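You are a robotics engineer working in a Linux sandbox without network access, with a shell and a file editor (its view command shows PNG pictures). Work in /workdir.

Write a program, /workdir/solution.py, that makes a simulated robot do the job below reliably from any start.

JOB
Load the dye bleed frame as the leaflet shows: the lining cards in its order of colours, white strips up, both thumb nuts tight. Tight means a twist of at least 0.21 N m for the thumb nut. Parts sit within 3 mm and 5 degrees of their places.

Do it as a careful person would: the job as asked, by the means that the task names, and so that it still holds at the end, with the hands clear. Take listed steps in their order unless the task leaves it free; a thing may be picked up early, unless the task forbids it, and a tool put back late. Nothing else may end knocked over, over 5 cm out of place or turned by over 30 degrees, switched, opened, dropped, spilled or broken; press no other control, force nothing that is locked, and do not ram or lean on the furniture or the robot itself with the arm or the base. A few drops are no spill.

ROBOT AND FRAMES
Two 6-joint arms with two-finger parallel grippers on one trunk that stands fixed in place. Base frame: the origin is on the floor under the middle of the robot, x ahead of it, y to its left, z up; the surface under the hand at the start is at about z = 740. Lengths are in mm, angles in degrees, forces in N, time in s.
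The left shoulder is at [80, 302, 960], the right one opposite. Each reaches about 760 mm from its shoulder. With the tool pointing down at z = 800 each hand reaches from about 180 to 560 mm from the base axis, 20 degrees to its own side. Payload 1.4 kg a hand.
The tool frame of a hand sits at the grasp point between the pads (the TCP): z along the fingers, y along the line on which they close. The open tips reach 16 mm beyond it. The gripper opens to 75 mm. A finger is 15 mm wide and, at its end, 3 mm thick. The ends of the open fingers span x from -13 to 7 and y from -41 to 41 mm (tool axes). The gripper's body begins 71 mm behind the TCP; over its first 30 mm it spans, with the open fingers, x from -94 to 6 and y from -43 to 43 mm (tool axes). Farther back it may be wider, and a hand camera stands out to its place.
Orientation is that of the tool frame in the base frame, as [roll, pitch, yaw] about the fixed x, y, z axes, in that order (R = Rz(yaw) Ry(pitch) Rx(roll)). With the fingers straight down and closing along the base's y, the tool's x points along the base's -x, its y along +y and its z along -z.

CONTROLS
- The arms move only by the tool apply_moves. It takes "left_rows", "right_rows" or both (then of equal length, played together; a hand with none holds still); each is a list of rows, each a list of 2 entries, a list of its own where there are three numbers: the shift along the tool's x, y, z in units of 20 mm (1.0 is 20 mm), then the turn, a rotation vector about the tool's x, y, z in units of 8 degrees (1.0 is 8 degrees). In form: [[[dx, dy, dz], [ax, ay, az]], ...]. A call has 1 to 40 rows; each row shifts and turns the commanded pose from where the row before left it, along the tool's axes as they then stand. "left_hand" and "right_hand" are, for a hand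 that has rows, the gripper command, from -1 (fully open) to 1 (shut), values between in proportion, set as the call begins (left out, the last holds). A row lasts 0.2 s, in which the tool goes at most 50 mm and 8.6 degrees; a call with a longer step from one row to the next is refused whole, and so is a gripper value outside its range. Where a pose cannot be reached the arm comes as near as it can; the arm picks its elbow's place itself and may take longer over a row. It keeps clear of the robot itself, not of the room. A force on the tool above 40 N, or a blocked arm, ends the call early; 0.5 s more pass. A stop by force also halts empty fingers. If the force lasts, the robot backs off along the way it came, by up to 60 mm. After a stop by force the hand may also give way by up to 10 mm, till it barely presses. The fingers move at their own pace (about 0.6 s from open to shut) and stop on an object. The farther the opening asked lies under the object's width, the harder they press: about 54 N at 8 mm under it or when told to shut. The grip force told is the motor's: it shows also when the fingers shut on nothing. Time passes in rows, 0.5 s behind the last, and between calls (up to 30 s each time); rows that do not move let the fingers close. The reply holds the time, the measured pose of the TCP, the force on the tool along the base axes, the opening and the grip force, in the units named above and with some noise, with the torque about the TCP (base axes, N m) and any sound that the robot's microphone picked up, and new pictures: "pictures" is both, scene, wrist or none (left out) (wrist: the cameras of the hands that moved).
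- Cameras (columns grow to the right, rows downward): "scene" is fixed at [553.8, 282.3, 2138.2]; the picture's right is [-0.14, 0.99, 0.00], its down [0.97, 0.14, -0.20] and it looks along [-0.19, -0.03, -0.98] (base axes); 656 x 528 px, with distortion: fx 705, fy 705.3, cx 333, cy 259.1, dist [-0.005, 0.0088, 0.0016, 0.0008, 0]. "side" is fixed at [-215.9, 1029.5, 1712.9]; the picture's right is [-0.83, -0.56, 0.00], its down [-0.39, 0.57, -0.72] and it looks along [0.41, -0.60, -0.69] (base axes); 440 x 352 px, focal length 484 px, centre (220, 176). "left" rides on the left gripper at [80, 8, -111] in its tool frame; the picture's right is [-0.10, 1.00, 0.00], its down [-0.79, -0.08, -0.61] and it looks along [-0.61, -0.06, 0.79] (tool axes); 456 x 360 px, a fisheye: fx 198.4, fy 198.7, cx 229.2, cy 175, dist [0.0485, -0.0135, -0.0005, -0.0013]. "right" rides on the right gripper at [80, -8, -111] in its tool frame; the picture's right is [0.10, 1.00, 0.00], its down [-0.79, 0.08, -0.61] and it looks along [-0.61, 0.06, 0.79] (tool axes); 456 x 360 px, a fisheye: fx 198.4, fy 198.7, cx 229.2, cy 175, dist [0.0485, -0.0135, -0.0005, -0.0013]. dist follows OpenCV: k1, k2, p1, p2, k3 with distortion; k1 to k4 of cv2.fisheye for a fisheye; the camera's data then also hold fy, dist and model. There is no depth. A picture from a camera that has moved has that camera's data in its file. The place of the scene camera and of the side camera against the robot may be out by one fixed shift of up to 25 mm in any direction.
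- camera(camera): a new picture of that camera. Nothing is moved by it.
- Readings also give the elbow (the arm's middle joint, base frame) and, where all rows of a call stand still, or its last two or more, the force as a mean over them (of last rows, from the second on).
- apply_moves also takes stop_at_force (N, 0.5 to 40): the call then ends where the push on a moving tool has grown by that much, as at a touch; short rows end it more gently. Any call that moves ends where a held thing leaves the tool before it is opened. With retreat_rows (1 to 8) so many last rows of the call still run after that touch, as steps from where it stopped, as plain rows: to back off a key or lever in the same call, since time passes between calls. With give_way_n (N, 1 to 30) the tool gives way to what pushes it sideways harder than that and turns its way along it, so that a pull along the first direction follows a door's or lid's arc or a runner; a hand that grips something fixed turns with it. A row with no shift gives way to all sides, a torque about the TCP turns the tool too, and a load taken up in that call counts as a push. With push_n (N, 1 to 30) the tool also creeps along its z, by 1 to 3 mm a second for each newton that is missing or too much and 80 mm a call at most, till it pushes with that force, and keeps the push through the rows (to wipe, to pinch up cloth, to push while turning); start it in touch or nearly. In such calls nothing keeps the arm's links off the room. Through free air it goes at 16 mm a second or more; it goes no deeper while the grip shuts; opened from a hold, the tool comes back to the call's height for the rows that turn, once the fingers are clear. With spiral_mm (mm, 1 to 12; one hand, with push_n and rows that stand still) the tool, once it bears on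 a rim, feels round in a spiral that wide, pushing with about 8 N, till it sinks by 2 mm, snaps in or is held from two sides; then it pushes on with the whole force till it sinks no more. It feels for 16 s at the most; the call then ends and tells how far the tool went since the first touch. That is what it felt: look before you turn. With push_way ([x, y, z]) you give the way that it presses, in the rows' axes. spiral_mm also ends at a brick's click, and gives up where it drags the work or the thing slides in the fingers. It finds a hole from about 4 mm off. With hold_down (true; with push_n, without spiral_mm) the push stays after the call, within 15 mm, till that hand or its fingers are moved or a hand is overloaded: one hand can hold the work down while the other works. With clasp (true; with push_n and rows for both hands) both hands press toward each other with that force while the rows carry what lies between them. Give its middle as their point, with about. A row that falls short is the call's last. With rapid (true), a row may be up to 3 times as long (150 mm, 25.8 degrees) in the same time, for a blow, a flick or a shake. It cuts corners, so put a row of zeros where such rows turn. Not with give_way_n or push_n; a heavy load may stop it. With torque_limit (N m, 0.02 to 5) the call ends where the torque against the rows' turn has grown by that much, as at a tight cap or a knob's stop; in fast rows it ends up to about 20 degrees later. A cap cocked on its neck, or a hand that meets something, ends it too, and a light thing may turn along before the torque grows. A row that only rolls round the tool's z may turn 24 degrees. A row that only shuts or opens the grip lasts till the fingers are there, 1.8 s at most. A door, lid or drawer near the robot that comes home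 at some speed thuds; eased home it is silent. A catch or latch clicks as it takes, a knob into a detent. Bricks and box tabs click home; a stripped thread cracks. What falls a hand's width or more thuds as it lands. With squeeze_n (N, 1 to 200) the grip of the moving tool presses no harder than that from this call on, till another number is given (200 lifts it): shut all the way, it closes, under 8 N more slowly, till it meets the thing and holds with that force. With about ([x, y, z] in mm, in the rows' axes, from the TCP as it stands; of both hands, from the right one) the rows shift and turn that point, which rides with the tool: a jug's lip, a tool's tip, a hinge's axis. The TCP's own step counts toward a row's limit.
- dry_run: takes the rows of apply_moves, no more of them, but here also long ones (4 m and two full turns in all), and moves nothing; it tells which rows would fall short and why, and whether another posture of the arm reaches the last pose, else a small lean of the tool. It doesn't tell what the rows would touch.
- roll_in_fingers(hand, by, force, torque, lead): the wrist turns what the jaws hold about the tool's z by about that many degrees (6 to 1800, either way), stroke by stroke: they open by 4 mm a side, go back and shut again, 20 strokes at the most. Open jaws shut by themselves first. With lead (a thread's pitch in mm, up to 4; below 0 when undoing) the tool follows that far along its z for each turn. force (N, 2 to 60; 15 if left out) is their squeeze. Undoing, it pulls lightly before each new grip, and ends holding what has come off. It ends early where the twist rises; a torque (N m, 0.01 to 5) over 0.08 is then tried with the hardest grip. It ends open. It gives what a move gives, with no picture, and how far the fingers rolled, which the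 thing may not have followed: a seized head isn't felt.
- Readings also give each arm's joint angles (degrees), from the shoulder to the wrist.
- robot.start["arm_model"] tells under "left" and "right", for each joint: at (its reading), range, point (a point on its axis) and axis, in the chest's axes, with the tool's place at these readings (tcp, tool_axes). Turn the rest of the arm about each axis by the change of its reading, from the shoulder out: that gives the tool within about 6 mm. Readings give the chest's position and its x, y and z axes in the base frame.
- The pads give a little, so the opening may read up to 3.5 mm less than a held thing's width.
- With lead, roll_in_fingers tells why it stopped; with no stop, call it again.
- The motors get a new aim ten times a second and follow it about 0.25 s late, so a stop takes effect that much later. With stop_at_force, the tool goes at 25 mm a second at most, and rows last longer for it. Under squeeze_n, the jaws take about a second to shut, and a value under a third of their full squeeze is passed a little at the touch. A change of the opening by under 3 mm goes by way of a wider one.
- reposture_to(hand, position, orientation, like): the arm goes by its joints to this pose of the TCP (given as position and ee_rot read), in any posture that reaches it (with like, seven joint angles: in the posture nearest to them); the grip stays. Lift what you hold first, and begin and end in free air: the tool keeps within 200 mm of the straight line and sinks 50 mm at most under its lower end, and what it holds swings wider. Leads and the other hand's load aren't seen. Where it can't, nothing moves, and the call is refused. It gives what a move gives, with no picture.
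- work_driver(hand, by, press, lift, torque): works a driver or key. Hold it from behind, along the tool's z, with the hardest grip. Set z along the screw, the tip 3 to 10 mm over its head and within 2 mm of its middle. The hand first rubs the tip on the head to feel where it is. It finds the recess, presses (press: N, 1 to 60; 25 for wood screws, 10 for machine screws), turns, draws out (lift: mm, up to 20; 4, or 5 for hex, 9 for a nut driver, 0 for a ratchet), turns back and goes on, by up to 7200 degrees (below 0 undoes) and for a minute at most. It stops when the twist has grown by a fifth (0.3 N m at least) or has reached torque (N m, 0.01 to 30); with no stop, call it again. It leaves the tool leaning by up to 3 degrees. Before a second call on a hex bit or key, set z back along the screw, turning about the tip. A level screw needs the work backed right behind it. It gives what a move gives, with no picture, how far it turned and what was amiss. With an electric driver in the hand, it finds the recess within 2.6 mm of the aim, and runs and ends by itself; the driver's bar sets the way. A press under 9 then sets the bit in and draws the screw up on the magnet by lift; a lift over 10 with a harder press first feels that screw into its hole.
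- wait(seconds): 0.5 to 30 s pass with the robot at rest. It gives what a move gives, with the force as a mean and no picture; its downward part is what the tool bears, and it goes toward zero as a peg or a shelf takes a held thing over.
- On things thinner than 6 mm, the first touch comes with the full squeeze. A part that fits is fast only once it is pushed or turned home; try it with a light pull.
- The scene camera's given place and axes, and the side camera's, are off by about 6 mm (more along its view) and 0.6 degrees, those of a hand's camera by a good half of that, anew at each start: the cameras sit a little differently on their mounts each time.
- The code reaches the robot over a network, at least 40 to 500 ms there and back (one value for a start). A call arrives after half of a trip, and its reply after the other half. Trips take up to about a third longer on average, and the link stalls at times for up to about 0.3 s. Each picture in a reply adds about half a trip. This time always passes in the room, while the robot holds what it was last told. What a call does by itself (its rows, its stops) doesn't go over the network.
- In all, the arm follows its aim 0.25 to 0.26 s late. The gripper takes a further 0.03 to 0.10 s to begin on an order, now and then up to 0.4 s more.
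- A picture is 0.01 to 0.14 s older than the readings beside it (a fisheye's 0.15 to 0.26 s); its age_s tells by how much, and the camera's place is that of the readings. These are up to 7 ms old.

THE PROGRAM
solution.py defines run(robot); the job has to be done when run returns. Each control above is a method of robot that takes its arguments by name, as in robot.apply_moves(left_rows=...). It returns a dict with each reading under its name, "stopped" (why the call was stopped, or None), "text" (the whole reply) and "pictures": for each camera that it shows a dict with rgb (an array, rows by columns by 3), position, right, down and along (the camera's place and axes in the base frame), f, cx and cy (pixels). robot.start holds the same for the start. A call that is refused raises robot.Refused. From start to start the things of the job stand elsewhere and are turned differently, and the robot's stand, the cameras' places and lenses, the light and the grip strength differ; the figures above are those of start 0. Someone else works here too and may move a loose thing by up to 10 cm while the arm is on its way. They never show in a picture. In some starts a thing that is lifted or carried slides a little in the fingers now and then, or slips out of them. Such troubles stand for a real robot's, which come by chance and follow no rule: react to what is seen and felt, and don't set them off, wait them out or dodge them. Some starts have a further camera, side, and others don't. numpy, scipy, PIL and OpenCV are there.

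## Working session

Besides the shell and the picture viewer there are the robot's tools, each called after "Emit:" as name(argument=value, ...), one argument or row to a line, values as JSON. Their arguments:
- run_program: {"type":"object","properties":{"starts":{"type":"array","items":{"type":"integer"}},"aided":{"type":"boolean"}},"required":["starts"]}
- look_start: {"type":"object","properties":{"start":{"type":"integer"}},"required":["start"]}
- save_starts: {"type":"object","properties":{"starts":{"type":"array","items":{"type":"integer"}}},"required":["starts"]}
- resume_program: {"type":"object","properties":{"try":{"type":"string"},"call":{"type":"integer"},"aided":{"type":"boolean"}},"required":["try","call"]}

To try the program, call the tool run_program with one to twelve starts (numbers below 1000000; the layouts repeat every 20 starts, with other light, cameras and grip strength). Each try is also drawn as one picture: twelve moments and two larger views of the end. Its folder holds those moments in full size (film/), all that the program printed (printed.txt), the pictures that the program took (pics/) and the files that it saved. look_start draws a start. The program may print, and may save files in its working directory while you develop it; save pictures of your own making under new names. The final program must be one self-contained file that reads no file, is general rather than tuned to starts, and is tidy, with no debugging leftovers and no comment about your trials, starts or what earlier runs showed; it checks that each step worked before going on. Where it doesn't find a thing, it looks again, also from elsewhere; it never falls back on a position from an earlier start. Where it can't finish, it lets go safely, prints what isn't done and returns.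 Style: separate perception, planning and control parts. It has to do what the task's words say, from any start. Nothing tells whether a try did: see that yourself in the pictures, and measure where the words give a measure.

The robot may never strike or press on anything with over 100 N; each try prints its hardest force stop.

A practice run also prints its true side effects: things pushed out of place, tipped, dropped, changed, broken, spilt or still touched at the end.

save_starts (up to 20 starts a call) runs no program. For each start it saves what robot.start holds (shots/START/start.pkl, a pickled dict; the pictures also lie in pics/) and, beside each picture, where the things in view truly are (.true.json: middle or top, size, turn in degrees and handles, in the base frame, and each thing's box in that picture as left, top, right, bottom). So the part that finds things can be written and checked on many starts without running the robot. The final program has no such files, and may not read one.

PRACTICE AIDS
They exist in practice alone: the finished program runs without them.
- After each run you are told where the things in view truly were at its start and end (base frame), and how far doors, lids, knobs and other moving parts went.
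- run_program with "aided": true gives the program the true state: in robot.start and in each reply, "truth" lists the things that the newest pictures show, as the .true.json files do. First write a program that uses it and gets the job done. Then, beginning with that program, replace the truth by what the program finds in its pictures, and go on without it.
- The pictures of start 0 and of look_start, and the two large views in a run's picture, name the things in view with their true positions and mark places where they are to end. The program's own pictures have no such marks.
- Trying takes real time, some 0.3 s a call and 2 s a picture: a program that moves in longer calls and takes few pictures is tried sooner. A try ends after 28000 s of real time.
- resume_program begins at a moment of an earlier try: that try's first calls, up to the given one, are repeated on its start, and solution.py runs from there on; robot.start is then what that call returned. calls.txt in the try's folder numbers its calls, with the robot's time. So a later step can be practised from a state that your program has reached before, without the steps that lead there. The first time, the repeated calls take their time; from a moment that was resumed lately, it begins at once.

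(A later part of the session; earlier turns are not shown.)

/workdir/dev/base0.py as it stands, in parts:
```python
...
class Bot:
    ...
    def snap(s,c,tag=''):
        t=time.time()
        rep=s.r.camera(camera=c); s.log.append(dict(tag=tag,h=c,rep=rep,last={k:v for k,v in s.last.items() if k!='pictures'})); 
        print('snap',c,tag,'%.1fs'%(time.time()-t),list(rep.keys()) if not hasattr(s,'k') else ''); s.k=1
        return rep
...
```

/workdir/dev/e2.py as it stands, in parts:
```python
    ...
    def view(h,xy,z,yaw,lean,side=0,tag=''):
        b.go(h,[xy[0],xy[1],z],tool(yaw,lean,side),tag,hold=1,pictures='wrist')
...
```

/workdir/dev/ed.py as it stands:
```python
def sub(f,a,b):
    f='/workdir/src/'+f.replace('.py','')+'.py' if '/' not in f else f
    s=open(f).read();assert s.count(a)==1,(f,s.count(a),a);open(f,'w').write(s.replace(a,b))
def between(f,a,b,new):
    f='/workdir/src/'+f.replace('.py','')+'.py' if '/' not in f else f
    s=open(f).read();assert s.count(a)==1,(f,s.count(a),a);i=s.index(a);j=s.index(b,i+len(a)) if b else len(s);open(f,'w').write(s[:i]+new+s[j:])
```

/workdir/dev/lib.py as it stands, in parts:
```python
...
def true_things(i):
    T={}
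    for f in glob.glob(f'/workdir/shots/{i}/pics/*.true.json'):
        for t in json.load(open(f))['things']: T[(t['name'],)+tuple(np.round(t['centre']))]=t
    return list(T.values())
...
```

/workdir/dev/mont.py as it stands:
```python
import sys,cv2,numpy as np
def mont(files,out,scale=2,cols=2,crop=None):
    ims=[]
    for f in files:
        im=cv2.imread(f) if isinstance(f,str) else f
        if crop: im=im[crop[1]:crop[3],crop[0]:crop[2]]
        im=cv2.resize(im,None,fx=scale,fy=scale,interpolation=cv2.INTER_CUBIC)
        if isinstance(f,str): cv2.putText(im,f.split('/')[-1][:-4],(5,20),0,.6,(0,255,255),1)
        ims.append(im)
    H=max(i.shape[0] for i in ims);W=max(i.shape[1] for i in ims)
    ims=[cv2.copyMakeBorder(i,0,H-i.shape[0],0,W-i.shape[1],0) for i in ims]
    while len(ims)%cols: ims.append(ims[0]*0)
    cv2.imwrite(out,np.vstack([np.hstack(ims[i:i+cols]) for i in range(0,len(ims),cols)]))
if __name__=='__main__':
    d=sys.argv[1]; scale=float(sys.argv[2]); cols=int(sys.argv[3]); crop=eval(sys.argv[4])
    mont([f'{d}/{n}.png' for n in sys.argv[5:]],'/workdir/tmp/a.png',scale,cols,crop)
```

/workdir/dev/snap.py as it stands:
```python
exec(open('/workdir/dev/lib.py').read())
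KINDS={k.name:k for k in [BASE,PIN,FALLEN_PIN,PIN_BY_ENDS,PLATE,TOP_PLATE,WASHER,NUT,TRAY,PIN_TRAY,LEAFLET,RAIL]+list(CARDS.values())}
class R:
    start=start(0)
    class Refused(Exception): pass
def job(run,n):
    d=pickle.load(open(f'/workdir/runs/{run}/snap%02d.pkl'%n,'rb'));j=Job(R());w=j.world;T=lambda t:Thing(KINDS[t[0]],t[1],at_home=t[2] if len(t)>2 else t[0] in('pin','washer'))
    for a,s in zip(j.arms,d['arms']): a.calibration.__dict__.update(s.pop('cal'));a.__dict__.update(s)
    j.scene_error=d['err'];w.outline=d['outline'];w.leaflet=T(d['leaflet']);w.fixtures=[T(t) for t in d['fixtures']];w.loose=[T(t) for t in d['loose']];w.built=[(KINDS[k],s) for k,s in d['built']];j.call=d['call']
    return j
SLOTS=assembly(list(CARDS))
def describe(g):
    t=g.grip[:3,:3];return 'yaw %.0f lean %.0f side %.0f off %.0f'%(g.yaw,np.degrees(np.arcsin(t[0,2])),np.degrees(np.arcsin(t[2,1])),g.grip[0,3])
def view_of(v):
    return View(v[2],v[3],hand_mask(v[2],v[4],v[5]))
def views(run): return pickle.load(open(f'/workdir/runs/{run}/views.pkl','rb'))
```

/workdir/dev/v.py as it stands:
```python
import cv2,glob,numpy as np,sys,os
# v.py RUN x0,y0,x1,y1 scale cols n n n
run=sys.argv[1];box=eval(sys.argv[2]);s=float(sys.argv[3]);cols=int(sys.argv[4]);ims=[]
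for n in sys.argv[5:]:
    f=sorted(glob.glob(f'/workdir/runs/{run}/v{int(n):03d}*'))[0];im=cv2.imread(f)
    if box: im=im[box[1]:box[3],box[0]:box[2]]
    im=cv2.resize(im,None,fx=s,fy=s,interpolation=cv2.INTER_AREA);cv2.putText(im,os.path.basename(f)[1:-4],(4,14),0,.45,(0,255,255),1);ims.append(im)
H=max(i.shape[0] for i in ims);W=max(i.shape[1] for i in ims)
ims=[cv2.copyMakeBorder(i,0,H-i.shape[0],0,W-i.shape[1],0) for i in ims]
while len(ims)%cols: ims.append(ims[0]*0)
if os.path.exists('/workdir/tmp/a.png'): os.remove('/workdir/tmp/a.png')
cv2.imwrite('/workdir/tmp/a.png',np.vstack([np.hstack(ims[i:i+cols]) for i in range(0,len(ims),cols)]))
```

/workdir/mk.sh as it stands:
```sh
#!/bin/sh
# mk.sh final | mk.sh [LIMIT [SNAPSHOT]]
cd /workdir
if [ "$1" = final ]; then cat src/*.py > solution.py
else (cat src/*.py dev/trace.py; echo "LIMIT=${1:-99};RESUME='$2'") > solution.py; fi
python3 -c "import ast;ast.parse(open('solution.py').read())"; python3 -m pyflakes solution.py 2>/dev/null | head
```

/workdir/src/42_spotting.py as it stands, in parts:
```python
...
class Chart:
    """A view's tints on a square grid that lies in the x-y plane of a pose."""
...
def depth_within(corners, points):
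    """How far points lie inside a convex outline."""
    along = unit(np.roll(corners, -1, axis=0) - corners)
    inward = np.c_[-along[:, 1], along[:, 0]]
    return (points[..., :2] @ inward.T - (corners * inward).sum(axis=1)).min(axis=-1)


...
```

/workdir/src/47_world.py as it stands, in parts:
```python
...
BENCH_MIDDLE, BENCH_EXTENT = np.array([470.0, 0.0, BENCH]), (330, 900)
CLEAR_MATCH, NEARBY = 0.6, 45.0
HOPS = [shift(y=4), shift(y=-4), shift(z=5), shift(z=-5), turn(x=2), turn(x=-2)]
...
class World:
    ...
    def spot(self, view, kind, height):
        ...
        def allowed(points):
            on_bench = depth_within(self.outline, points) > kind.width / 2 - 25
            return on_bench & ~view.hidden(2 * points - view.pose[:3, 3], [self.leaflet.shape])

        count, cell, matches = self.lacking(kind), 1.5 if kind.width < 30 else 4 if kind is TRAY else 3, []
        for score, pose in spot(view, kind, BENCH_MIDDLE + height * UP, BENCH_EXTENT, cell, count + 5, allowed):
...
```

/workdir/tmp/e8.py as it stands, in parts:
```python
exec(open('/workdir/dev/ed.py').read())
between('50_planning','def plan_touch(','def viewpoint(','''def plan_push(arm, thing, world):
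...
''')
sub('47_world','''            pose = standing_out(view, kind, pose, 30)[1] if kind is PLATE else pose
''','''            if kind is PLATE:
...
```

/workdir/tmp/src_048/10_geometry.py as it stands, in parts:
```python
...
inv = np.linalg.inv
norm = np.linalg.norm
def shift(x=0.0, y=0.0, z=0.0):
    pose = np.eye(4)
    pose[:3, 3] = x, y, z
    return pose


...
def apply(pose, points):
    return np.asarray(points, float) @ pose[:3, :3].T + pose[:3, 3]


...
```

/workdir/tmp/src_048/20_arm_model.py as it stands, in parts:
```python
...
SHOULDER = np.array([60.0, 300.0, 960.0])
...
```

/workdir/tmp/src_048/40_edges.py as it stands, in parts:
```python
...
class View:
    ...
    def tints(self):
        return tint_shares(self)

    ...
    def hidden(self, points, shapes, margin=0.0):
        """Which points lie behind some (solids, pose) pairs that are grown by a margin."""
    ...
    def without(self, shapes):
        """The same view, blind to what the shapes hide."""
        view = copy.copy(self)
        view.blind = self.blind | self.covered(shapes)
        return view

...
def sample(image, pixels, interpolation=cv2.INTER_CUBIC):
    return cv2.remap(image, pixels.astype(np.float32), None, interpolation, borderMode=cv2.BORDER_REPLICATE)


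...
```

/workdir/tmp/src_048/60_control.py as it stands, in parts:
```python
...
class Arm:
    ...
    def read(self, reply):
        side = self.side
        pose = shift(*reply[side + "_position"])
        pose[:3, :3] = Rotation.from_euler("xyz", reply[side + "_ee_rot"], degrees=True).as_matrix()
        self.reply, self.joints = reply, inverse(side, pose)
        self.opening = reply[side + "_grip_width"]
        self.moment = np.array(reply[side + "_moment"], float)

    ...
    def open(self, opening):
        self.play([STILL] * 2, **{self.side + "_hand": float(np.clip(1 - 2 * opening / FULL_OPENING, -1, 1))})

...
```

```bash
cd /workdir && cat > dev/so2.py <<'EOF'
exec(open('/workdir/dev/snap.py').read())
import os
def contrast_of(view,kind,pose):
    half = kind.half
    chart = Chart(view, pose @ shift(z=kind.face), half + 12, 2)
    local, colour = apply(inv(pose), chart.points)[..., :2], sample(view.tints["colour"], chart.pixels)
    inside = chart.seen & (np.abs(local) < half - 4).all(axis=2)
    if inside.sum() < 20: return 0
    contrast = norm((colour - np.median(colour[inside], axis=0)) * [1, 1, 0.6], axis=2)
    sides = [chart.seen & (sign * local[..., axis] > half[axis] + 4) for axis in (0, 1) for sign in (1, -1)]
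    return min([np.median(contrast[side]) for side in sides if side.sum() > 10]+[1])
for run in sorted(glob.glob('/workdir/runs/048_*')+glob.glob('/workdir/runs/038_*')):
    run=os.path.basename(run)
    try: V,F=views(run)
    except Exception as e: print(run,'none');continue
    out=[]
    for n,tag,vi,name,pose,res,others in F:
        if tag=='level' and name=='plate':
            v=view_of(V[vi]);k=KINDS[name];o=[(KINDS[a].solids,p) for a,p in others if a in KINDS]
            out.append('%.2f'%contrast_of(v.without(o),k,res))
    print(run,' '.join(out),flush=True)
EOF
timeout 550 python3 dev/so2.py; cat tmp/pl3.out
```

```text
038_start7000 0.28 0.25 0.29 0.34 0.27 0.27 0.29 0.31 0.26 0.22
038_start7003 0.32 0.30 0.17 0.17 0.36 0.39 0.18 0.18 0.18 0.19
038_start7004 0.31 0.31 0.34 0.38 0.20 0.20 0.20 0.22 0.35 0.25 0.26 0.23 0.21
038_start7005 0.19 0.20 0.20 0.22 0.20 0.19 0.05 0.08 0.19 0.07 0.20 0.06 0.20 0.36 0.35 0.03 0.06 0.05 0.12 0.06 0.19
038_start7007 0.27 0.27 0.17 0.16 0.36 0.39 0.17 0.17 0.20 0.19
038_start7008 0.33 0.31 0.40 0.44 0.21 0.22 0.24 0.27 0.19 0.18
038_start7009 0.28 0.26 0.31 0.38 0.25 0.27 0.29 0.35 0.37 0.24 0.19
038_start7012 0.31 0.32 0.34 0.48 0.27 0.30 0.31 0.36 0.24 0.21
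038_start7013 0.34 0.33 0.38 0.42 0.22 0.25 0.23 0.28 0.20 0.20
038_start7014 0.29 0.29 0.17 0.17 0.36 0.37 0.17 0.17 0.17 0.16
038_start7016 0.34 0.24 0.21 0.84 0.81 0.40 0.41 0.31 0.19 0.18 0.25 0.22 0.18 0.20 0.36 0.18 0.19 0.25 0.21
038_start7018 0.31 0.30 0.21 0.20 0.22 0.21 0.32 0.35 0.20 0.21 0.18 0.19
048_start8001 0.35 0.32 0.36 0.38 0.20 0.20 0.21 0.21 0.35 0.22 0.22 0.27 0.23
048_start8002 0.31 0.33 0.37 0.42 0.20 0.19 0.20 0.22 0.18 0.17
048_start8005 0.32 0.31 0.36 0.38 0.20 0.21 0.20 0.20 0.20 0.30 0.20 0.21
048_start8006 0.30 0.30 0.17 0.17 0.34 0.37 0.17 0.16 0.17 0.25 0.25 0.17 0.26 0.26 0.17
048_start8009 0.30 0.28 0.31 0.42 0.27 0.30 0.27 0.34 0.40 0.26 0.22
048_start8010 0.31 0.30 0.17 0.17 0.37 0.41 0.17 0.17 0.16 0.24 0.17 0.23 0.17 0.23 0.17
048_start8011 0.32 0.32 0.38 0.42 0.17 0.17 0.16 0.17 0.16 0.26 0.17 0.26 0.17 0.26 0.17
048_start8013 0.36 0.34 0.38 0.41 0.22 0.23 0.24 0.30 0.20 0.20
048_start8014 0.31 0.33 0.19 0.19 0.38 0.39 0.19 0.18 0.17 0.26 0.20 0.24 0.19 0.25 0.19 0.12 0.05 0.08 0.20 0.18 0.18 0.20 0.18 0.08 0.20 0.18 0.18 0.20 0.19
048_start8015 0.34 0.34 0.38 0.45 0.21 0.21 0.21 0.26 0.20 0.20
048_start8017 0.30 0.30 0.16 0.16 0.37 0.42 0.16 0.17 0.17 0.27 0.17 0.27 0.17 0.26 0.17
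048_start8019 0.31 0.30 0.39 0.38 0.20 0.21 0.20 0.25 0.22 0.24
```

```bash
cd /workdir && grep -n "seek\|TROUBLE" runs/048_start8006/out.txt | tail -40; python3 - <<'EOF'
exec(open('/workdir/dev/snap.py').read())
j=job('048_start8006',12);print(j.world.leaflet.pose, j.world.outline)
EOF
```

```text
500: 905.3 #504 !!! TROUBLE the left arm was stopped: stopped in row 18 (left hand): the held thing left the tool; the commanded pose is now the measured one
560:1005.2 #560 !!! TROUBLE the plate is not where it was
567:1024.0 #567 !!! TROUBLE the plate is not where it was
574:1043.7 #574 !!! TROUBLE the plate is not where it was
588:1076.3 #586   seek plate [array([755.42,  75.35])] v292
591:1076.3 #586 !!! TROUBLE the plate cannot be gripped
605:1112.8 #598   seek plate [] v300
606:1125.5 #601   seek plate [array([774.26,  54.64])] v301
609:1125.5 #601 !!! TROUBLE the plate cannot be gripped
623:1160.8 #613   seek plate [] v309
624:1173.2 #616   seek plate [array([772.6 ,  55.97])] v310
627:1173.2 #616 !!! TROUBLE the plate cannot be gripped
641:1208.8 #628   seek plate [] v318
642:1221.4 #631   seek plate [array([773.62,  54.65])] v319
645:1221.4 #631 !!! TROUBLE the plate cannot be gripped
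659:1256.8 #643   seek plate [] v327
660:1269.3 #646   seek plate [array([675.84, 843.76])] v328
663:1269.3 #646 !!! TROUBLE the plate cannot be gripped
677:1304.6 #658   seek plate [] v336
678:1317.2 #661   seek plate [array([773.22,  55.1 ])] v337
681:1317.2 #661 !!! TROUBLE the plate cannot be gripped
[[  0.5    0.05  -0.86 729.65]
 [ -0.03   1.     0.05 272.04]
 [  0.87   0.     0.5  871.2 ]
 [  0.     0.     0.     1.  ]] [[ 798.  608.]
 [ 762.  684.]
 [ 698.  816.]
 [ 670.  872.]
 [ 654.  900.]
 [ 290.  900.]
 [ 290. -472.]
 [ 294. -620.]
 [ 318. -620.]
 [ 366. -584.]
 [ 630. -380.]
 [ 754. -284.]
 [ 790. -256.]
 [ 798. -248.]]
```

```bash
cd /workdir && python3 dev/v.py 048_start8006 None 0.7 2 292 301 328 310
```

```text
(no output)
```

View /workdir/tmp/a.png

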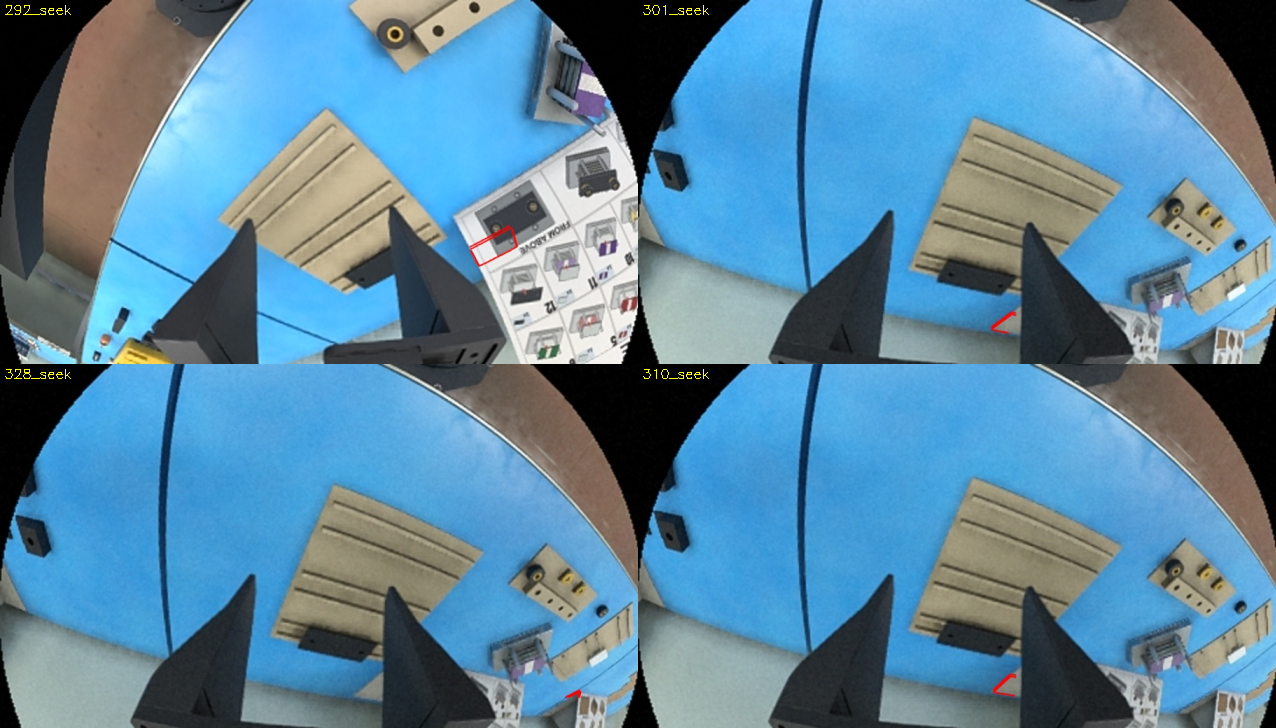

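```bash
cd /workdir && grep -n "def distance_from" -A4 src/*.py; grep -n "SHOULDER" src/*.py | head; cat tmp/pl3.out; python3 - <<'EOF'
exec(open('/workdir/dev/lib.py').read())
m=[]
for i in range(20):
    for t in true_things(i):
        if any(w in t['name'] for w in('plate','card','nut','washer','tray','base')):
            c=np.array(t['centre'][:2]);m.append((round(min(norm(c-[80,302]),norm(c-[80,-302]))),i,t['name'],c))
m.sort(key=lambda x:-x[0]);print(m[:8])
EOF
```

```text
src/50_planning.py:259:def distance_from(arm, pose):
src/50_planning.py-260-    return norm(pose[:2, 3] - arm.shoulder[:2])
src/50_planning.py-261-
src/50_planning.py-262-
src/50_planning.py-263-def facing(arm, point):
src/20_arm_model.py:8:SHOULDER = np.array([60.0, 300.0, 960.0])
src/20_arm_model.py:9:SHOULDER_OFFSET, UPPER_ARM, FOREARM, FOREARM_BEND, WRIST_LINK = 20.0, 264.0, 252.24, 13.76, 74.0
src/20_arm_model.py:34:    pose = (shift(*SHOULDER) @ turn(z=-pan) @ shift(x=SHOULDER_OFFSET) @ turn(y=lift)
src/20_arm_model.py:44:    wrist = apply(pose, WRIST_IN_TOOL) - SHOULDER
src/20_arm_model.py:52:    out = np.hypot(wrist[0], wrist[1]) - SHOULDER_OFFSET - WRIST_LINK * np.cos(dip)
src/50_planning.py:11:                 + [Rod(45, 848, 1020, SHOULDER[0], sign * SHOULDER[1]) for sign in (1, -1)], np.eye(4))]
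src/60_control.py:16:        self.robot, self.side, self.shoulder = robot, side, mirrored(side, shift(*SHOULDER))[:3, 3]
[(581, 9, 'acrylic plate', array([632., 484.])), (558, 7, 'acrylic plate', array([608., 482.])), (548, 1, 'acrylic plate', array([597., 483.])), (548, 7, 'acrylic plate', array([533., 610.])), (543, 19, 'acrylic plate', array([608., 427.])), (532, 6, 'yellow lining card', array([535., -27.])), (530, 12, 'acrylic plate', array([560., 526.])), (530, 16, 'acrylic plate', array([593., 435.]))]
```

```bash
cd /workdir && python3 - <<'EOF'
exec(open('dev/ed.py').read())
sub('47_world','''            on_bench = depth_within(self.outline, points) > kind.width / 2 - 25
            return on_bench & ~view.hidden(2 * points - view.pose[:3, 3], [self.leaflet.shape])
''','''            on_bench = depth_within(self.outline, points) > kind.width / 2 - 25
            in_reach = norm(np.abs(points[..., :2]) - SHOULDER[:2], axis=-1) < REACH
            return on_bench & in_reach & ~view.hidden(2 * points - view.pose[:3, 3], [self.leaflet.shape])
''')
sub('47_world','CLEAR_MATCH, NEARBY = 0.6, 45.0','CLEAR_MATCH, NEARBY, REACH = 0.6, 45.0, 700.0')
EOF
python3 dev/lint.py; grep -n "REACH" src/*.py; cat tmp/pl3.out
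```

```text
undefined set()
unused set()
unknown attrs set()
unread attrs set()
long [] lines 2648
src/47_world.py:6:CLEAR_MATCH, NEARBY, REACH = 0.6, 45.0, 700.0
src/47_world.py:197:            in_reach = norm(np.abs(points[..., :2]) - SHOULDER[:2], axis=-1) < REACH
```

```bash
cd /workdir && sleep 200; cat tmp/pl3.out; ./mk.sh 99; rm -rf tmp/src_049; cp -r src tmp/src_049
```

```text
(no output)
```

Emit:
run_program(
  starts=[9006,9010,9011,9014,9017,9005,9013,9000,9003,9004,9007,9016],
)

```text
start 9006: the program ran to its end; ended at 2068 s after 1224 calls; force stops 0; side effects: none; picture: runs/049_start9006/film.png
truly, at the start (base frame, mm): frame base middle [534.0, 281.0, 783.0], turned -39.0 degrees; red lining card middle [535.0, -137.0, 753.0], turned -90.0 degrees; acrylic plate middle [346.0, 543.0, 755.0], turned -104.0 degrees; green lining card middle [435.0, -27.0, 753.0], turned -90.0 degrees; acrylic plate middle [372.0, 649.0, 755.0], turned -104.0 degrees; yellow lining card middle [535.0, -27.0, 753.0], turned -90.0 degrees; acrylic plate middle [443.0, 518.0, 755.0], turned -104.0 degrees; acrylic plate middle [540.0, 494.0, 755.0], turned -104.0 degrees; purple lining card middle [435.0, -137.0, 753.0], turned -90.0 degrees; guide pin middle [411.0, 285.0, 774.0], turned -92.0 degrees; guide pin middle [409.0, 241.0, 774.0], turned -92.0 degrees; guide pin middle [408.0, 197.0, 774.0], turned -92.0 degrees; acrylic plate middle [469.0, 625.0, 755.0], turned -104.0 degrees; guide pin middle [407.0, 153.0, 774.0], turned -92.0 degrees; brass washer middle [363.0, 251.0, 753.0], turned -92.0 degrees; brass washer middle [361.0, 191.0, 753.0], turned -92.0 degrees
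truly, at the end (base frame, mm): frame base middle [534.0, 280.0, 783.0], turned -39.0 degrees; red lining card middle [534.0, 281.0, 765.0], turned -38.0 degrees; acrylic plate middle [533.0, 281.0, 761.0], turned 141.0 degrees; green lining card middle [533.0, 281.0, 774.0], turned -39.0 degrees; acrylic plate middle [534.0, 280.0, 779.0], turned 141.0 degrees; yellow lining card middle [535.0, 281.0, 783.0], turned -39.0 degrees; acrylic plate middle [533.0, 281.0, 770.0], turned 141.0 degrees; acrylic plate middle [534.0, 281.0, 788.0], turned 141.0 degrees; purple lining card middle [533.0, 281.0, 792.0], turned -39.0 degrees; guide pin middle [491.0, 270.0, 774.0], turned 96.0 degrees; guide pin middle [534.0, 324.0, 774.0], turned -143.0 degrees; guide pin middle [532.0, 236.0, 774.0], turned 21.0 degrees; acrylic plate middle [533.0, 280.0, 797.0], turned 141.0 degrees; guide pin middle [577.0, 291.0, 774.0], turned -102.0 degrees; brass washer middle [500.0, 307.0, 809.0], turned -99.0 degrees; brass washer middle [567.0, 253.0, 809.0], turned -113.0 degrees
Trouble: the left arm was stopped: stopped in row 13 (left hand): the held thing left the tool; the commanded pose is now the measured one.
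Trouble: the thumb nut is not where it was.
The frame is loaded and both thumb nuts are tight.

start 9010: the program ran to its end; ended at 1725 s after 1019 calls; force stops 0; side effects: none; picture: runs/049_start9010/film.png
truly, at the start (base frame, mm): frame base middle [476.0, 226.0, 783.0], turned -42.0 degrees; red lining card middle [444.0, -92.0, 753.0], turned -88.0 degrees; acrylic plate middle [319.0, 523.0, 755.0], turned -94.0 degrees; green lining card middle [340.0, 14.0, 753.0], turned -88.0 degrees; acrylic plate middle [327.0, 633.0, 755.0], turned -94.0 degrees; yellow lining card middle [440.0, 18.0, 753.0], turned -88.0 degrees; acrylic plate middle [418.0, 516.0, 755.0], turned -94.0 degrees; acrylic plate middle [518.0, 509.0, 755.0], turned -94.0 degrees; purple lining card middle [344.0, -95.0, 753.0], turned -88.0 degrees; guide pin middle [316.0, 276.0, 774.0], turned -90.0 degrees; guide pin middle [316.0, 232.0, 774.0], turned -90.0 degrees; guide pin middle [316.0, 188.0, 774.0], turned -90.0 degrees; acrylic plate middle [426.0, 625.0, 755.0], turned -94.0 degrees; guide pin middle [316.0, 144.0, 774.0], turned -90.0 degrees; brass washer middle [269.0, 239.0, 753.0], turned -90.0 degrees; brass washer middle [269.0, 179.0, 753.0], turned -90.0 degrees
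truly, at the end (base frame, mm): frame base middle [476.0, 226.0, 783.0], turned -43.0 degrees; red lining card middle [477.0, 226.0, 765.0], turned -43.0 degrees; acrylic plate middle [476.0, 227.0, 761.0], turned 137.0 degrees; green lining card middle [476.0, 226.0, 774.0], turned -43.0 degrees; acrylic plate middle [477.0, 227.0, 779.0], turned 137.0 degrees; yellow lining card middle [476.0, 226.0, 783.0], turned -43.0 degrees; acrylic plate middle [476.0, 226.0, 770.0], turned 137.0 degrees; acrylic plate middle [477.0, 226.0, 797.0], turned 137.0 degrees; purple lining card middle [476.0, 227.0, 792.0], turned -43.0 degrees; guide pin middle [433.0, 218.0, 774.0], turned 92.0 degrees; guide pin middle [480.0, 270.0, 774.0], turned -133.0 degrees; guide pin middle [472.0, 182.0, 774.0], turned -58.0 degrees; acrylic plate middle [476.0, 226.0, 788.0], turned 137.0 degrees; guide pin middle [520.0, 233.0, 774.0], turned 92.0 degrees; brass washer middle [444.0, 255.0, 809.0], turned -14.0 degrees; brass washer middle [507.0, 196.0, 809.0], turned 168.0 degrees
The frame is loaded and both thumb nuts are tight.

start 9011: the program ran to its end; ended at 1807 s after 966 calls; force stops 0; side effects: none; picture: runs/049_start9011/film.png
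truly, at the start (base frame, mm): frame base middle [499.0, 271.0, 783.0], turned -57.0 degrees; red lining card middle [415.0, -101.0, 753.0], turned -74.0 degrees; acrylic plate middle [322.0, 468.0, 755.0], turned -95.0 degrees; green lining card middle [289.0, -22.0, 753.0], turned -74.0 degrees; acrylic plate middle [333.0, 578.0, 755.0], turned -95.0 degrees; yellow lining card middle [385.0, 5.0, 753.0], turned -74.0 degrees; acrylic plate middle [422.0, 459.0, 755.0], turned -95.0 degrees; acrylic plate middle [522.0, 449.0, 755.0], turned -95.0 degrees; purple lining card middle [319.0, -128.0, 753.0], turned -74.0 degrees; guide pin middle [342.0, 316.0, 774.0], turned -90.0 degrees; guide pin middle [342.0, 272.0, 774.0], turned -90.0 degrees; guide pin middle [342.0, 228.0, 774.0], turned -90.0 degrees; acrylic plate middle [433.0, 568.0, 755.0], turned -95.0 degrees; guide pin middle [342.0, 184.0, 774.0], turned -90.0 degrees; brass washer middle [295.0, 280.0, 753.0], turned -90.0 degrees; brass washer middle [295.0, 220.0, 753.0], turned -90.0 degrees
truly, at the end (base frame, mm): frame base middle [499.0, 271.0, 783.0], turned -58.0 degrees; red lining card middle [498.0, 270.0, 765.0], turned -59.0 degrees; acrylic plate middle [499.0, 270.0, 761.0], turned 122.0 degrees; green lining card middle [499.0, 270.0, 774.0], turned -58.0 degrees; acrylic plate middle [498.0, 271.0, 770.0], turned 122.0 degrees; yellow lining card middle [500.0, 271.0, 783.0], turned -59.0 degrees; acrylic plate middle [499.0, 271.0, 779.0], turned 121.0 degrees; acrylic plate middle [498.0, 270.0, 796.0], turned 121.0 degrees; purple lining card middle [499.0, 270.0, 792.0], turned -59.0 degrees; guide pin middle [455.0, 276.0, 774.0], turned 107.0 degrees; guide pin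 middle [514.0, 313.0, 774.0], turned -162.0 degrees; guide pin middle [483.0, 230.0, 774.0], turned -1.0 degrees; acrylic plate middle [499.0, 270.0, 788.0], turned 121.0 degrees; guide pin middle [543.0, 267.0, 774.0], turned -89.0 degrees; brass washer middle [521.0, 234.0, 809.0], turned -3.0 degrees; brass washer middle [476.0, 308.0, 809.0], turned 3.0 degrees
Trouble: the washer is not where it was.
Trouble: the left arm was stopped: stopped in row 14 (left hand): the held thing left the tool; the commanded pose is now the measured one.
The frame is loaded and both thumb nuts are tight.

start 9014: the program ran to its end; ended at 1775 s after 1041 calls; force stops 0; side effects: none; picture: runs/049_start9014/film.png
truly, at the start (base frame, mm): frame base middle [452.0, 313.0, 783.0], turned 100.0 degrees; red lining card middle [417.0, -81.0, 753.0], turned -89.0 degrees; acrylic plate middle [289.0, 525.0, 755.0], turned -99.0 degrees; green lining card middle [314.0, 27.0, 753.0], turned -89.0 degrees; acrylic plate middle [306.0, 634.0, 755.0], turned -99.0 degrees; yellow lining card middle [414.0, 29.0, 753.0], turned -89.0 degrees; acrylic plate middle [388.0, 510.0, 755.0], turned -99.0 degrees; acrylic plate middle [487.0, 494.0, 755.0], turned -99.0 degrees; purple lining card middle [317.0, -83.0, 753.0], turned -89.0 degrees; guide pin middle [341.0, 315.0, 774.0], turned -89.0 degrees; guide pin middle [342.0, 271.0, 774.0], turned -89.0 degrees; guide pin middle [343.0, 227.0, 774.0], turned -89.0 degrees; acrylic plate middle [405.0, 618.0, 755.0], turned -99.0 degrees; guide pin middle [344.0, 183.0, 774.0], turned -89.0 degrees; brass washer middle [295.0, 278.0, 753.0], turned -89.0 degrees; brass washer middle [296.0, 218.0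, 753.0], turned -89.0 degrees
truly, at the end (base frame, mm): frame base middle [451.0, 313.0, 783.0], turned 100.0 degrees; red lining card middle [451.0, 313.0, 765.0], turned -80.0 degrees; acrylic plate middle [452.0, 314.0, 761.0], turned 100.0 degrees; acrylic plate middle [451.0, 314.0, 779.0], turned 100.0 degrees; yellow lining card middle [452.0, 313.0, 783.0], turned -80.0 degrees; acrylic plate middle [451.0, 313.0, 770.0], turned 100.0 degrees; acrylic plate middle [451.0, 313.0, 788.0], turned 100.0 degrees; purple lining card middle [451.0, 313.0, 792.0], turned -80.0 degrees; guide pin middle [412.0, 334.0, 774.0], turned 145.0 degrees; guide pin middle [481.0, 346.0, 774.0], turned 175.0 degrees; guide pin middle [422.0, 281.0, 774.0], turned -21.0 degrees; acrylic plate middle [451.0, 313.0, 797.0], turned 100.0 degrees; guide pin middle [491.0, 293.0, 774.0], turned -110.0 degrees; brass washer middle [443.0, 356.0, 809.0], turned -140.0 degrees; pressure plate middle [451.0, 313.0, 803.0], turned -80.0 degrees; thumb nut middle [459.0, 271.0, 818.0], turned 133.0 degrees
Trouble: the thumb nut is not where it was.
The frame is loaded and both thumb nuts are tight.

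start 9017: the program ran to its end; ended at 1725 s after 1061 calls; force stops 0; side effects: none; picture: runs/049_start9017/film.png
truly, at the start (base frame, mm): frame base middle [537.0, 244.0, 783.0], turned -33.0 degrees; red lining card middle [474.0, -82.0, 753.0], turned -81.0 degrees; acrylic plate middle [360.0, 532.0, 755.0], turned -98.0 degrees; green lining card middle [358.0, 11.0, 753.0], turned -81.0 degrees; acrylic plate middle [374.0, 641.0, 755.0], turned -98.0 degrees; yellow lining card middle [457.0, 26.0, 753.0], turned -81.0 degrees; acrylic plate middle [459.0, 519.0, 755.0], turned -98.0 degrees; acrylic plate middle [558.0, 506.0, 755.0], turned -98.0 degrees; purple lining card middle [375.0, -98.0, 753.0], turned -81.0 degrees; guide pin middle [393.0, 300.0, 774.0], turned -87.0 degrees; guide pin middle [395.0, 256.0, 774.0], turned -87.0 degrees; guide pin middle [398.0, 212.0, 774.0], turned -87.0 degrees; acrylic plate middle [473.0, 628.0, 755.0], turned -98.0 degrees; guide pin middle [400.0, 168.0, 774.0], turned -87.0 degrees; brass washer middle [348.0, 261.0, 753.0], turned -87.0 degrees; brass washer middle [351.0, 201.0, 753.0], turned -87.0 degrees
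truly, at the end (base frame, mm): frame base middle [537.0, 244.0, 783.0], turned -33.0 degrees; red lining card middle [536.0, 243.0, 765.0], turned -33.0 degrees; acrylic plate middle [538.0, 244.0, 761.0], turned 147.0 degrees; green lining card middle [537.0, 243.0, 774.0], turned -34.0 degrees; acrylic plate middle [536.0, 243.0, 779.0], turned 146.0 degrees; yellow lining card middle [536.0, 244.0, 783.0], turned -33.0 degrees; acrylic plate middle [536.0, 243.0, 770.0], turned 147.0 degrees; acrylic plate middle [536.0, 243.0, 796.0], turned 146.0 degrees; purple lining card middle [537.0, 243.0, 792.0], turned -34.0 degrees; guide pin middle [495.0, 230.0, 774.0], turned 102.0 degrees; guide pin middle [533.0, 289.0, 774.0], turned -123.0 degrees; guide pin middle [541.0, 200.0, 774.0], turned 25.0 degrees; acrylic plate middle [536.0, 243.0, 788.0], turned 147.0 degrees; guide pin middle [579.0, 259.0, 774.0], turned -78.0 degrees; brass washer middle [501.0, 267.0, 809.0], turned -94.0 degrees; brass washer middle [573.0, 221.0, 809.0], turned -96.0 degrees
The frame is loaded and both thumb nuts are tight.

start 9005: the program ran to its end; ended at 1636 s after 1041 calls; force stops 0; side effects: none; picture: runs/049_start9005/film.png
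truly, at the start (base frame, mm): frame base middle [473.0, 126.0, 783.0], turned -91.0 degrees; red lining card middle [378.0, -199.0, 753.0], turned -96.0 degrees; acrylic plate middle [305.0, 395.0, 755.0], turned -95.0 degrees; green lining card middle [291.0, -79.0, 753.0], turned -96.0 degrees; acrylic plate middle [315.0, 505.0, 755.0], turned -95.0 degrees; yellow lining card middle [390.0, -90.0, 753.0], turned -96.0 degrees; acrylic plate middle [404.0, 386.0, 755.0], turned -95.0 degrees; acrylic plate middle [504.0, 377.0, 755.0], turned -95.0 degrees; purple lining card middle [278.0, -188.0, 753.0], turned -96.0 degrees; guide pin middle [302.0, 250.0, 774.0], turned -89.0 degrees; guide pin middle [303.0, 206.0, 774.0], turned -89.0 degrees; guide pin middle [304.0, 162.0, 774.0], turned -89.0 degrees; acrylic plate middle [414.0, 496.0, 755.0], turned -95.0 degrees; guide pin middle [305.0, 118.0, 774.0], turned -89.0 degrees; brass washer middle [256.0, 213.0, 753.0], turned -89.0 degrees; brass washer middle [257.0, 153.0, 753.0], turned -89.0 degrees
truly, at the end (base frame, mm): frame base middle [473.0, 126.0, 783.0], turned -92.0 degrees; red lining card middle [472.0, 127.0, 765.0], turned -92.0 degrees; acrylic plate middle [473.0, 126.0, 761.0], turned 88.0 degrees; green lining card middle [473.0, 126.0, 774.0], turned -92.0 degrees; acrylic plate middle [473.0, 126.0, 770.0], turned 88.0 degrees; yellow lining card middle [473.0, 126.0, 783.0], turned -92.0 degrees; acrylic plate middle [473.0, 126.0, 779.0], turned 88.0 degrees; acrylic plate middle [471.0, 126.0, 797.0], turned 88.0 degrees; purple lining card middle [470.0, 125.0, 792.0], turned -93.0 degrees; guide pin middle [438.0, 154.0, 774.0], turned 74.0 degrees; guide pin middle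 [509.0, 152.0, 774.0], turned 178.0 degrees; guide pin middle [436.0, 100.0, 774.0], turned -35.0 degrees; acrylic plate middle [474.0, 126.0, 788.0], turned 88.0 degrees; guide pin middle [507.0, 98.0, 774.0], turned 44.0 degrees; brass washer middle [474.0, 169.0, 809.0], turned -33.0 degrees; brass washer middle [471.0, 83.0, 809.0], turned 152.0 degrees
The frame is loaded and both thumb nuts are tight.

start 9013: the program ran to its end; ended at 1731 s after 957 calls; force stops 0; side effects: none; picture: runs/049_start9013/film.png
truly, at the start (base frame, mm): frame base middle [523.0, 276.0, 783.0], turned -158.0 degrees; red lining card middle [459.0, -145.0, 753.0], turned -80.0 degrees; acrylic plate middle [354.0, 429.0, 755.0], turned -86.0 degrees; green lining card middle [341.0, -53.0, 753.0], turned -80.0 degrees; acrylic plate middle [347.0, 539.0, 755.0], turned -86.0 degrees; yellow lining card middle [440.0, -37.0, 753.0], turned -80.0 degrees; acrylic plate middle [453.0, 436.0, 755.0], turned -86.0 degrees; acrylic plate middle [553.0, 442.0, 755.0], turned -86.0 degrees; purple lining card middle [360.0, -162.0, 753.0], turned -80.0 degrees; guide pin middle [386.0, 238.0, 774.0], turned -94.0 degrees; guide pin middle [383.0, 194.0, 774.0], turned -94.0 degrees; guide pin middle [380.0, 150.0, 774.0], turned -94.0 degrees; acrylic plate middle [446.0, 545.0, 755.0], turned -86.0 degrees; guide pin middle [377.0, 107.0, 774.0], turned -94.0 degrees; brass washer middle [337.0, 205.0, 753.0], turned -94.0 degrees; brass washer middle [333.0, 146.0, 753.0], turned -94.0 degrees
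truly, at the end (base frame, mm): frame base middle [523.0, 276.0, 783.0], turned -158.0 degrees; acrylic plate middle [522.0, 277.0, 761.0], turned -158.0 degrees; green lining card middle [523.0, 275.0, 774.0], turned 22.0 degrees; acrylic plate middle [524.0, 275.0, 770.0], turned -158.0 degrees; yellow lining card middle [524.0, 275.0, 783.0], turned 22.0 degrees; acrylic plate middle [522.0, 276.0, 779.0], turned -158.0 degrees; acrylic plate middle [522.0, 276.0, 797.0], turned -158.0 degrees; purple lining card middle [522.0, 276.0, 792.0], turned 22.0 degrees; guide pin middle [535.0, 319.0, 774.0], turned -53.0 degrees; guide pin middle [561.0, 253.0, 774.0], turned 96.0 degrees; guide pin middle [484.0, 298.0, 774.0], turned -69.0 degrees; acrylic plate middle [523.0, 276.0, 788.0], turned -158.0 degrees; guide pin middle [511.0, 233.0, 774.0], turned -24.0 degrees; brass washer middle [563.0, 292.0, 809.0], turned -98.0 degrees; brass washer middle [482.0, 260.0, 809.0], turned -99.0 degrees; pressure plate middle [522.0, 276.0, 803.0], turned 22.0 degrees
The frame is loaded and both thumb nuts are tight.

start 9000: the program ran to its end; ended at 1762 s after 998 calls; force stops 0; side effects: none; picture: runs/049_start9000/film.png
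truly, at the start (base frame, mm): frame base middle [487.0, 319.0, 783.0], turned -13.0 degrees; red lining card middle [415.0, -114.0, 753.0], turned -87.0 degrees; acrylic plate middle [337.0, 471.0, 755.0], turned -69.0 degrees; green lining card middle [309.0, -9.0, 753.0], turned -87.0 degrees; acrylic plate middle [298.0, 573.0, 755.0], turned -69.0 degrees; yellow lining card middle [409.0, -4.0, 753.0], turned -87.0 degrees; acrylic plate middle [431.0, 506.0, 755.0], turned -69.0 degrees; acrylic plate middle [524.0, 541.0, 755.0], turned -69.0 degrees; purple lining card middle [315.0, -119.0, 753.0], turned -87.0 degrees; guide pin middle [322.0, 250.0, 774.0], turned -93.0 degrees; guide pin middle [320.0, 206.0, 774.0], turned -93.0 degrees; guide pin middle [317.0, 162.0, 774.0], turned -93.0 degrees; acrylic plate middle [392.0, 609.0, 755.0], turned -69.0 degrees; guide pin middle [314.0, 118.0, 774.0], turned -93.0 degrees; brass washer middle [273.0, 217.0, 753.0], turned -93.0 degrees; brass washer middle [270.0, 157.0, 753.0], turned -93.0 degrees
truly, at the end (base frame, mm): frame base middle [488.0, 319.0, 783.0], turned -14.0 degrees; red lining card middle [487.0, 318.0, 765.0], turned -14.0 degrees; acrylic plate middle [488.0, 318.0, 761.0], turned 166.0 degrees; green lining card middle [488.0, 318.0, 774.0], turned -15.0 degrees; acrylic plate middle [488.0, 318.0, 770.0], turned 166.0 degrees; acrylic plate middle [487.0, 318.0, 779.0], turned 166.0 degrees; acrylic plate middle [488.0, 318.0, 797.0], turned 166.0 degrees; purple lining card middle [489.0, 320.0, 792.0], turned -14.0 degrees; guide pin middle [453.0, 291.0, 774.0], turned 121.0 degrees; guide pin middle [470.0, 359.0, 774.0], turned -104.0 degrees; guide pin middle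 [506.0, 278.0, 774.0], turned 107.0 degrees; acrylic plate middle [487.0, 318.0, 788.0], turned 166.0 degrees; guide pin middle [522.0, 346.0, 774.0], turned 106.0 degrees; brass washer middle [446.0, 329.0, 809.0], turned -161.0 degrees; brass washer middle [529.0, 308.0, 809.0], turned 166.0 degrees; pressure plate middle [488.0, 318.0, 803.0], turned -14.0 degrees
The frame is loaded and both thumb nuts are tight.

start 9003: the program ran to its end; ended at 1862 s after 1064 calls; force stops 0; side effects: none; picture: runs/049_start9003/film.png
truly, at the start (base frame, mm): frame base middle [516.0, 321.0, 783.0], turned 104.0 degrees; red lining card middle [477.0, -133.0, 753.0], turned -93.0 degrees; acrylic plate middle [367.0, 543.0, 755.0], turned -103.0 degrees; green lining card middle [384.0, -17.0, 753.0], turned -93.0 degrees; acrylic plate middle [392.0, 650.0, 755.0], turned -103.0 degrees; yellow lining card middle [484.0, -23.0, 753.0], turned -93.0 degrees; acrylic plate middle [465.0, 520.0, 755.0], turned -103.0 degrees; acrylic plate middle [562.0, 498.0, 755.0], turned -103.0 degrees; purple lining card middle [377.0, -127.0, 753.0], turned -93.0 degrees; guide pin middle [400.0, 331.0, 774.0], turned -89.0 degrees; guide pin middle [401.0, 287.0, 774.0], turned -89.0 degrees; guide pin middle [401.0, 243.0, 774.0], turned -89.0 degrees; acrylic plate middle [490.0, 627.0, 755.0], turned -103.0 degrees; guide pin middle [402.0, 199.0, 774.0], turned -89.0 degrees; brass washer middle [354.0, 294.0, 753.0], turned -89.0 degrees; brass washer middle [355.0, 234.0, 753.0], turned -89.0 degrees
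truly, at the end (base frame, mm): frame base middle [516.0, 321.0, 783.0], turned 103.0 degrees; red lining card middle [516.0, 321.0, 765.0], turned 104.0 degrees; acrylic plate middle [516.0, 321.0, 761.0], turned 104.0 degrees; green lining card middle [516.0, 321.0, 774.0], turned -76.0 degrees; acrylic plate middle [516.0, 321.0, 779.0], turned 103.0 degrees; acrylic plate middle [517.0, 321.0, 770.0], turned 103.0 degrees; acrylic plate middle [517.0, 321.0, 788.0], turned 103.0 degrees; purple lining card middle [515.0, 321.0, 792.0], turned -76.0 degrees; guide pin middle [544.0, 355.0, 774.0], turned -92.0 degrees; guide pin middle [476.0, 339.0, 774.0], turned -136.0 degrees; guide pin middle [488.0, 287.0, 774.0], turned -17.0 degrees; acrylic plate middle [516.0, 321.0, 797.0], turned 103.0 degrees; guide pin middle [556.0, 303.0, 774.0], turned -47.0 degrees; brass washer middle [506.0, 362.0, 809.0], turned -77.0 degrees; brass washer middle [526.0, 279.0, 809.0], turned -107.0 degrees; pressure plate middle [516.0, 321.0, 803.0], turned -77.0 degrees
The frame is loaded and both thumb nuts are tight.

start 9004: the program ran to its end; ended at 2071 s after 1381 calls; force stops 0; side effects: none; picture: runs/049_start9004/film.png
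truly, at the start (base frame, mm): frame base middle [598.0, 219.0, 783.0], turned -60.0 degrees; red lining card middle [495.0, -161.0, 753.0], turned -94.0 degrees; acrylic plate middle [379.0, 388.0, 755.0], turned -89.0 degrees; green lining card middle [404.0, -44.0, 753.0], turned -94.0 degrees; acrylic plate middle [378.0, 498.0, 755.0], turned -89.0 degrees; yellow lining card middle [503.0, -51.0, 753.0], turned -94.0 degrees; acrylic plate middle [479.0, 389.0, 755.0], turned -89.0 degrees; acrylic plate middle [579.0, 389.0, 755.0], turned -89.0 degrees; purple lining card middle [395.0, -154.0, 753.0], turned -94.0 degrees; guide pin middle [466.0, 214.0, 774.0], turned -92.0 degrees; guide pin middle [464.0, 170.0, 774.0], turned -92.0 degrees; guide pin middle [463.0, 126.0, 774.0], turned -92.0 degrees; acrylic plate middle [478.0, 499.0, 755.0], turned -89.0 degrees; guide pin middle [461.0, 82.0, 774.0], turned -92.0 degrees; brass washer middle [417.0, 179.0, 753.0], turned -92.0 degrees; brass washer middle [415.0, 119.0, 753.0], turned -92.0 degrees
truly, at the end (base frame, mm): frame base middle [598.0, 219.0, 783.0], turned -60.0 degrees; red lining card middle [598.0, 219.0, 765.0], turned 120.0 degrees; acrylic plate middle [598.0, 219.0, 761.0], turned 120.0 degrees; green lining card middle [598.0, 219.0, 774.0], turned -60.0 degrees; acrylic plate middle [597.0, 219.0, 770.0], turned 120.0 degrees; yellow lining card middle [598.0, 220.0, 783.0], turned -60.0 degrees; acrylic plate middle [597.0, 219.0, 779.0], turned 120.0 degrees; acrylic plate middle [597.0, 219.0, 797.0], turned -60.0 degrees; purple lining card middle [597.0, 220.0, 792.0], turned -60.0 degrees; guide pin middle [554.0, 225.0, 774.0], turned 75.0 degrees; guide pin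 middle [615.0, 260.0, 774.0], turned 0.0 degrees; guide pin middle [581.0, 178.0, 774.0], turned 1.0 degrees; acrylic plate middle [597.0, 219.0, 788.0], turned 120.0 degrees; guide pin middle [642.0, 213.0, 774.0], turned -75.0 degrees; brass washer middle [577.0, 256.0, 809.0], turned -92.0 degrees; brass washer middle [620.0, 182.0, 809.0], turned -90.0 degrees
Trouble: the top plate is not where it was.
The frame is loaded and both thumb nuts are tight.

start 9007: the program ran to its end; ended at 2052 s after 1384 calls; force stops 0; side effects: none; picture: runs/049_start9007/film.png
truly, at the start (base frame, mm): frame base middle [601.0, 268.0, 783.0], turned 83.0 degrees; red lining card middle [479.0, -111.0, 753.0], turned -94.0 degrees; acrylic plate middle [413.0, 523.0, 755.0], turned -102.0 degrees; green lining card middle [387.0, 6.0, 753.0], turned -94.0 degrees; acrylic plate middle [435.0, 630.0, 755.0], turned -102.0 degrees; yellow lining card middle [487.0, -1.0, 753.0], turned -94.0 degrees; acrylic plate middle [511.0, 502.0, 755.0], turned -102.0 degrees; acrylic plate middle [609.0, 482.0, 755.0], turned -102.0 degrees; purple lining card middle [379.0, -103.0, 753.0], turned -94.0 degrees; guide pin middle [470.0, 278.0, 774.0], turned -87.0 degrees; guide pin middle [472.0, 234.0, 774.0], turned -87.0 degrees; guide pin middle [475.0, 190.0, 774.0], turned -87.0 degrees; acrylic plate middle [533.0, 610.0, 755.0], turned -102.0 degrees; guide pin middle [477.0, 146.0, 774.0], turned -87.0 degrees; brass washer middle [425.0, 239.0, 753.0], turned -87.0 degrees; brass washer middle [428.0, 179.0, 753.0], turned -87.0 degrees
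truly, at the end (base frame, mm): frame base middle [601.0, 268.0, 783.0], turned 82.0 degrees; red lining card middle [603.0, 268.0, 765.0], turned 82.0 degrees; acrylic plate middle [602.0, 268.0, 761.0], turned -98.0 degrees; green lining card middle [601.0, 269.0, 774.0], turned 82.0 degrees; acrylic plate middle [602.0, 268.0, 779.0], turned -98.0 degrees; yellow lining card middle [601.0, 268.0, 783.0], turned -98.0 degrees; acrylic plate middle [601.0, 269.0, 770.0], turned -97.0 degrees; acrylic plate middle [602.0, 269.0, 797.0], turned -97.0 degrees; purple lining card middle [601.0, 268.0, 792.0], turned 82.0 degrees; guide pin middle [571.0, 300.0, 774.0], turned 26.0 degrees; guide pin middle [640.0, 291.0, 774.0], turned -23.0 degrees; guide pin middle [563.0, 247.0, 774.0], turned -20.0 degrees; acrylic plate middle [601.0, 269.0, 788.0], turned -98.0 degrees; guide pin middle [633.0, 237.0, 774.0], turned -56.0 degrees; brass washer middle [607.0, 311.0, 809.0], turned -97.0 degrees; brass washer middle [596.0, 226.0, 809.0], turned -97.0 degrees
Trouble: the left arm was stopped: stopped in row 8 (left hand): the held thing left the tool; the commanded pose is now the measured one.
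The frame is loaded and both thumb nuts are tight.

start 9016: the program ran to its end; ended at 1908 s after 1232 calls; force stops 0; side effects: none; picture: runs/049_start9016/film.png
truly, at the start (base frame, mm): frame base middle [542.0, 142.0, 783.0], turned 74.0 degrees; red lining card middle [473.0, -180.0, 753.0], turned -94.0 degrees; acrylic plate middle [393.0, 436.0, 755.0], turned -90.0 degrees; green lining card middle [380.0, -64.0, 753.0], turned -94.0 degrees; acrylic plate middle [394.0, 546.0, 755.0], turned -90.0 degrees; yellow lining card middle [480.0, -71.0, 753.0], turned -94.0 degrees; acrylic plate middle [493.0, 435.0, 755.0], turned -90.0 degrees; acrylic plate middle [593.0, 435.0, 755.0], turned -90.0 degrees; purple lining card middle [373.0, -174.0, 753.0], turned -94.0 degrees; guide pin middle [390.0, 243.0, 774.0], turned -74.0 degrees; guide pin middle [402.0, 200.0, 774.0], turned -74.0 degrees; guide pin middle [414.0, 158.0, 774.0], turned -74.0 degrees; acrylic plate middle [494.0, 545.0, 755.0], turned -90.0 degrees; guide pin middle [426.0, 116.0, 774.0], turned -74.0 degrees; brass washer middle [355.0, 195.0, 753.0], turned -74.0 degrees; brass washer middle [371.0, 138.0, 753.0], turned -74.0 degrees
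truly, at the end (base frame, mm): frame base middle [543.0, 142.0, 783.0], turned 74.0 degrees; red lining card middle [544.0, 140.0, 765.0], turned -106.0 degrees; acrylic plate middle [543.0, 141.0, 761.0], turned 74.0 degrees; green lining card middle [542.0, 142.0, 774.0], turned -106.0 degrees; acrylic plate middle [541.0, 142.0, 770.0], turned 74.0 degrees; yellow lining card middle [543.0, 142.0, 783.0], turned -106.0 degrees; acrylic plate middle [543.0, 141.0, 779.0], turned 73.0 degrees; acrylic plate middle [541.0, 141.0, 797.0], turned 73.0 degrees; purple lining card middle [543.0, 140.0, 792.0], turned -107.0 degrees; guide pin middle [517.0, 178.0, 774.0], turned 15.0 degrees; guide pin middle [584.0, 157.0, 774.0], turned -30.0 degrees; guide pin middle [501.0, 126.0, 774.0], turned -30.0 degrees; acrylic plate middle [543.0, 141.0, 788.0], turned 73.0 degrees; guide pin middle [569.0, 106.0, 774.0], turned -49.0 degrees; brass washer middle [555.0, 183.0, 809.0], turned -107.0 degrees; brass washer middle [530.0, 100.0, 809.0], turned -107.0 degrees
The frame is loaded and both thumb nuts are tight.
```

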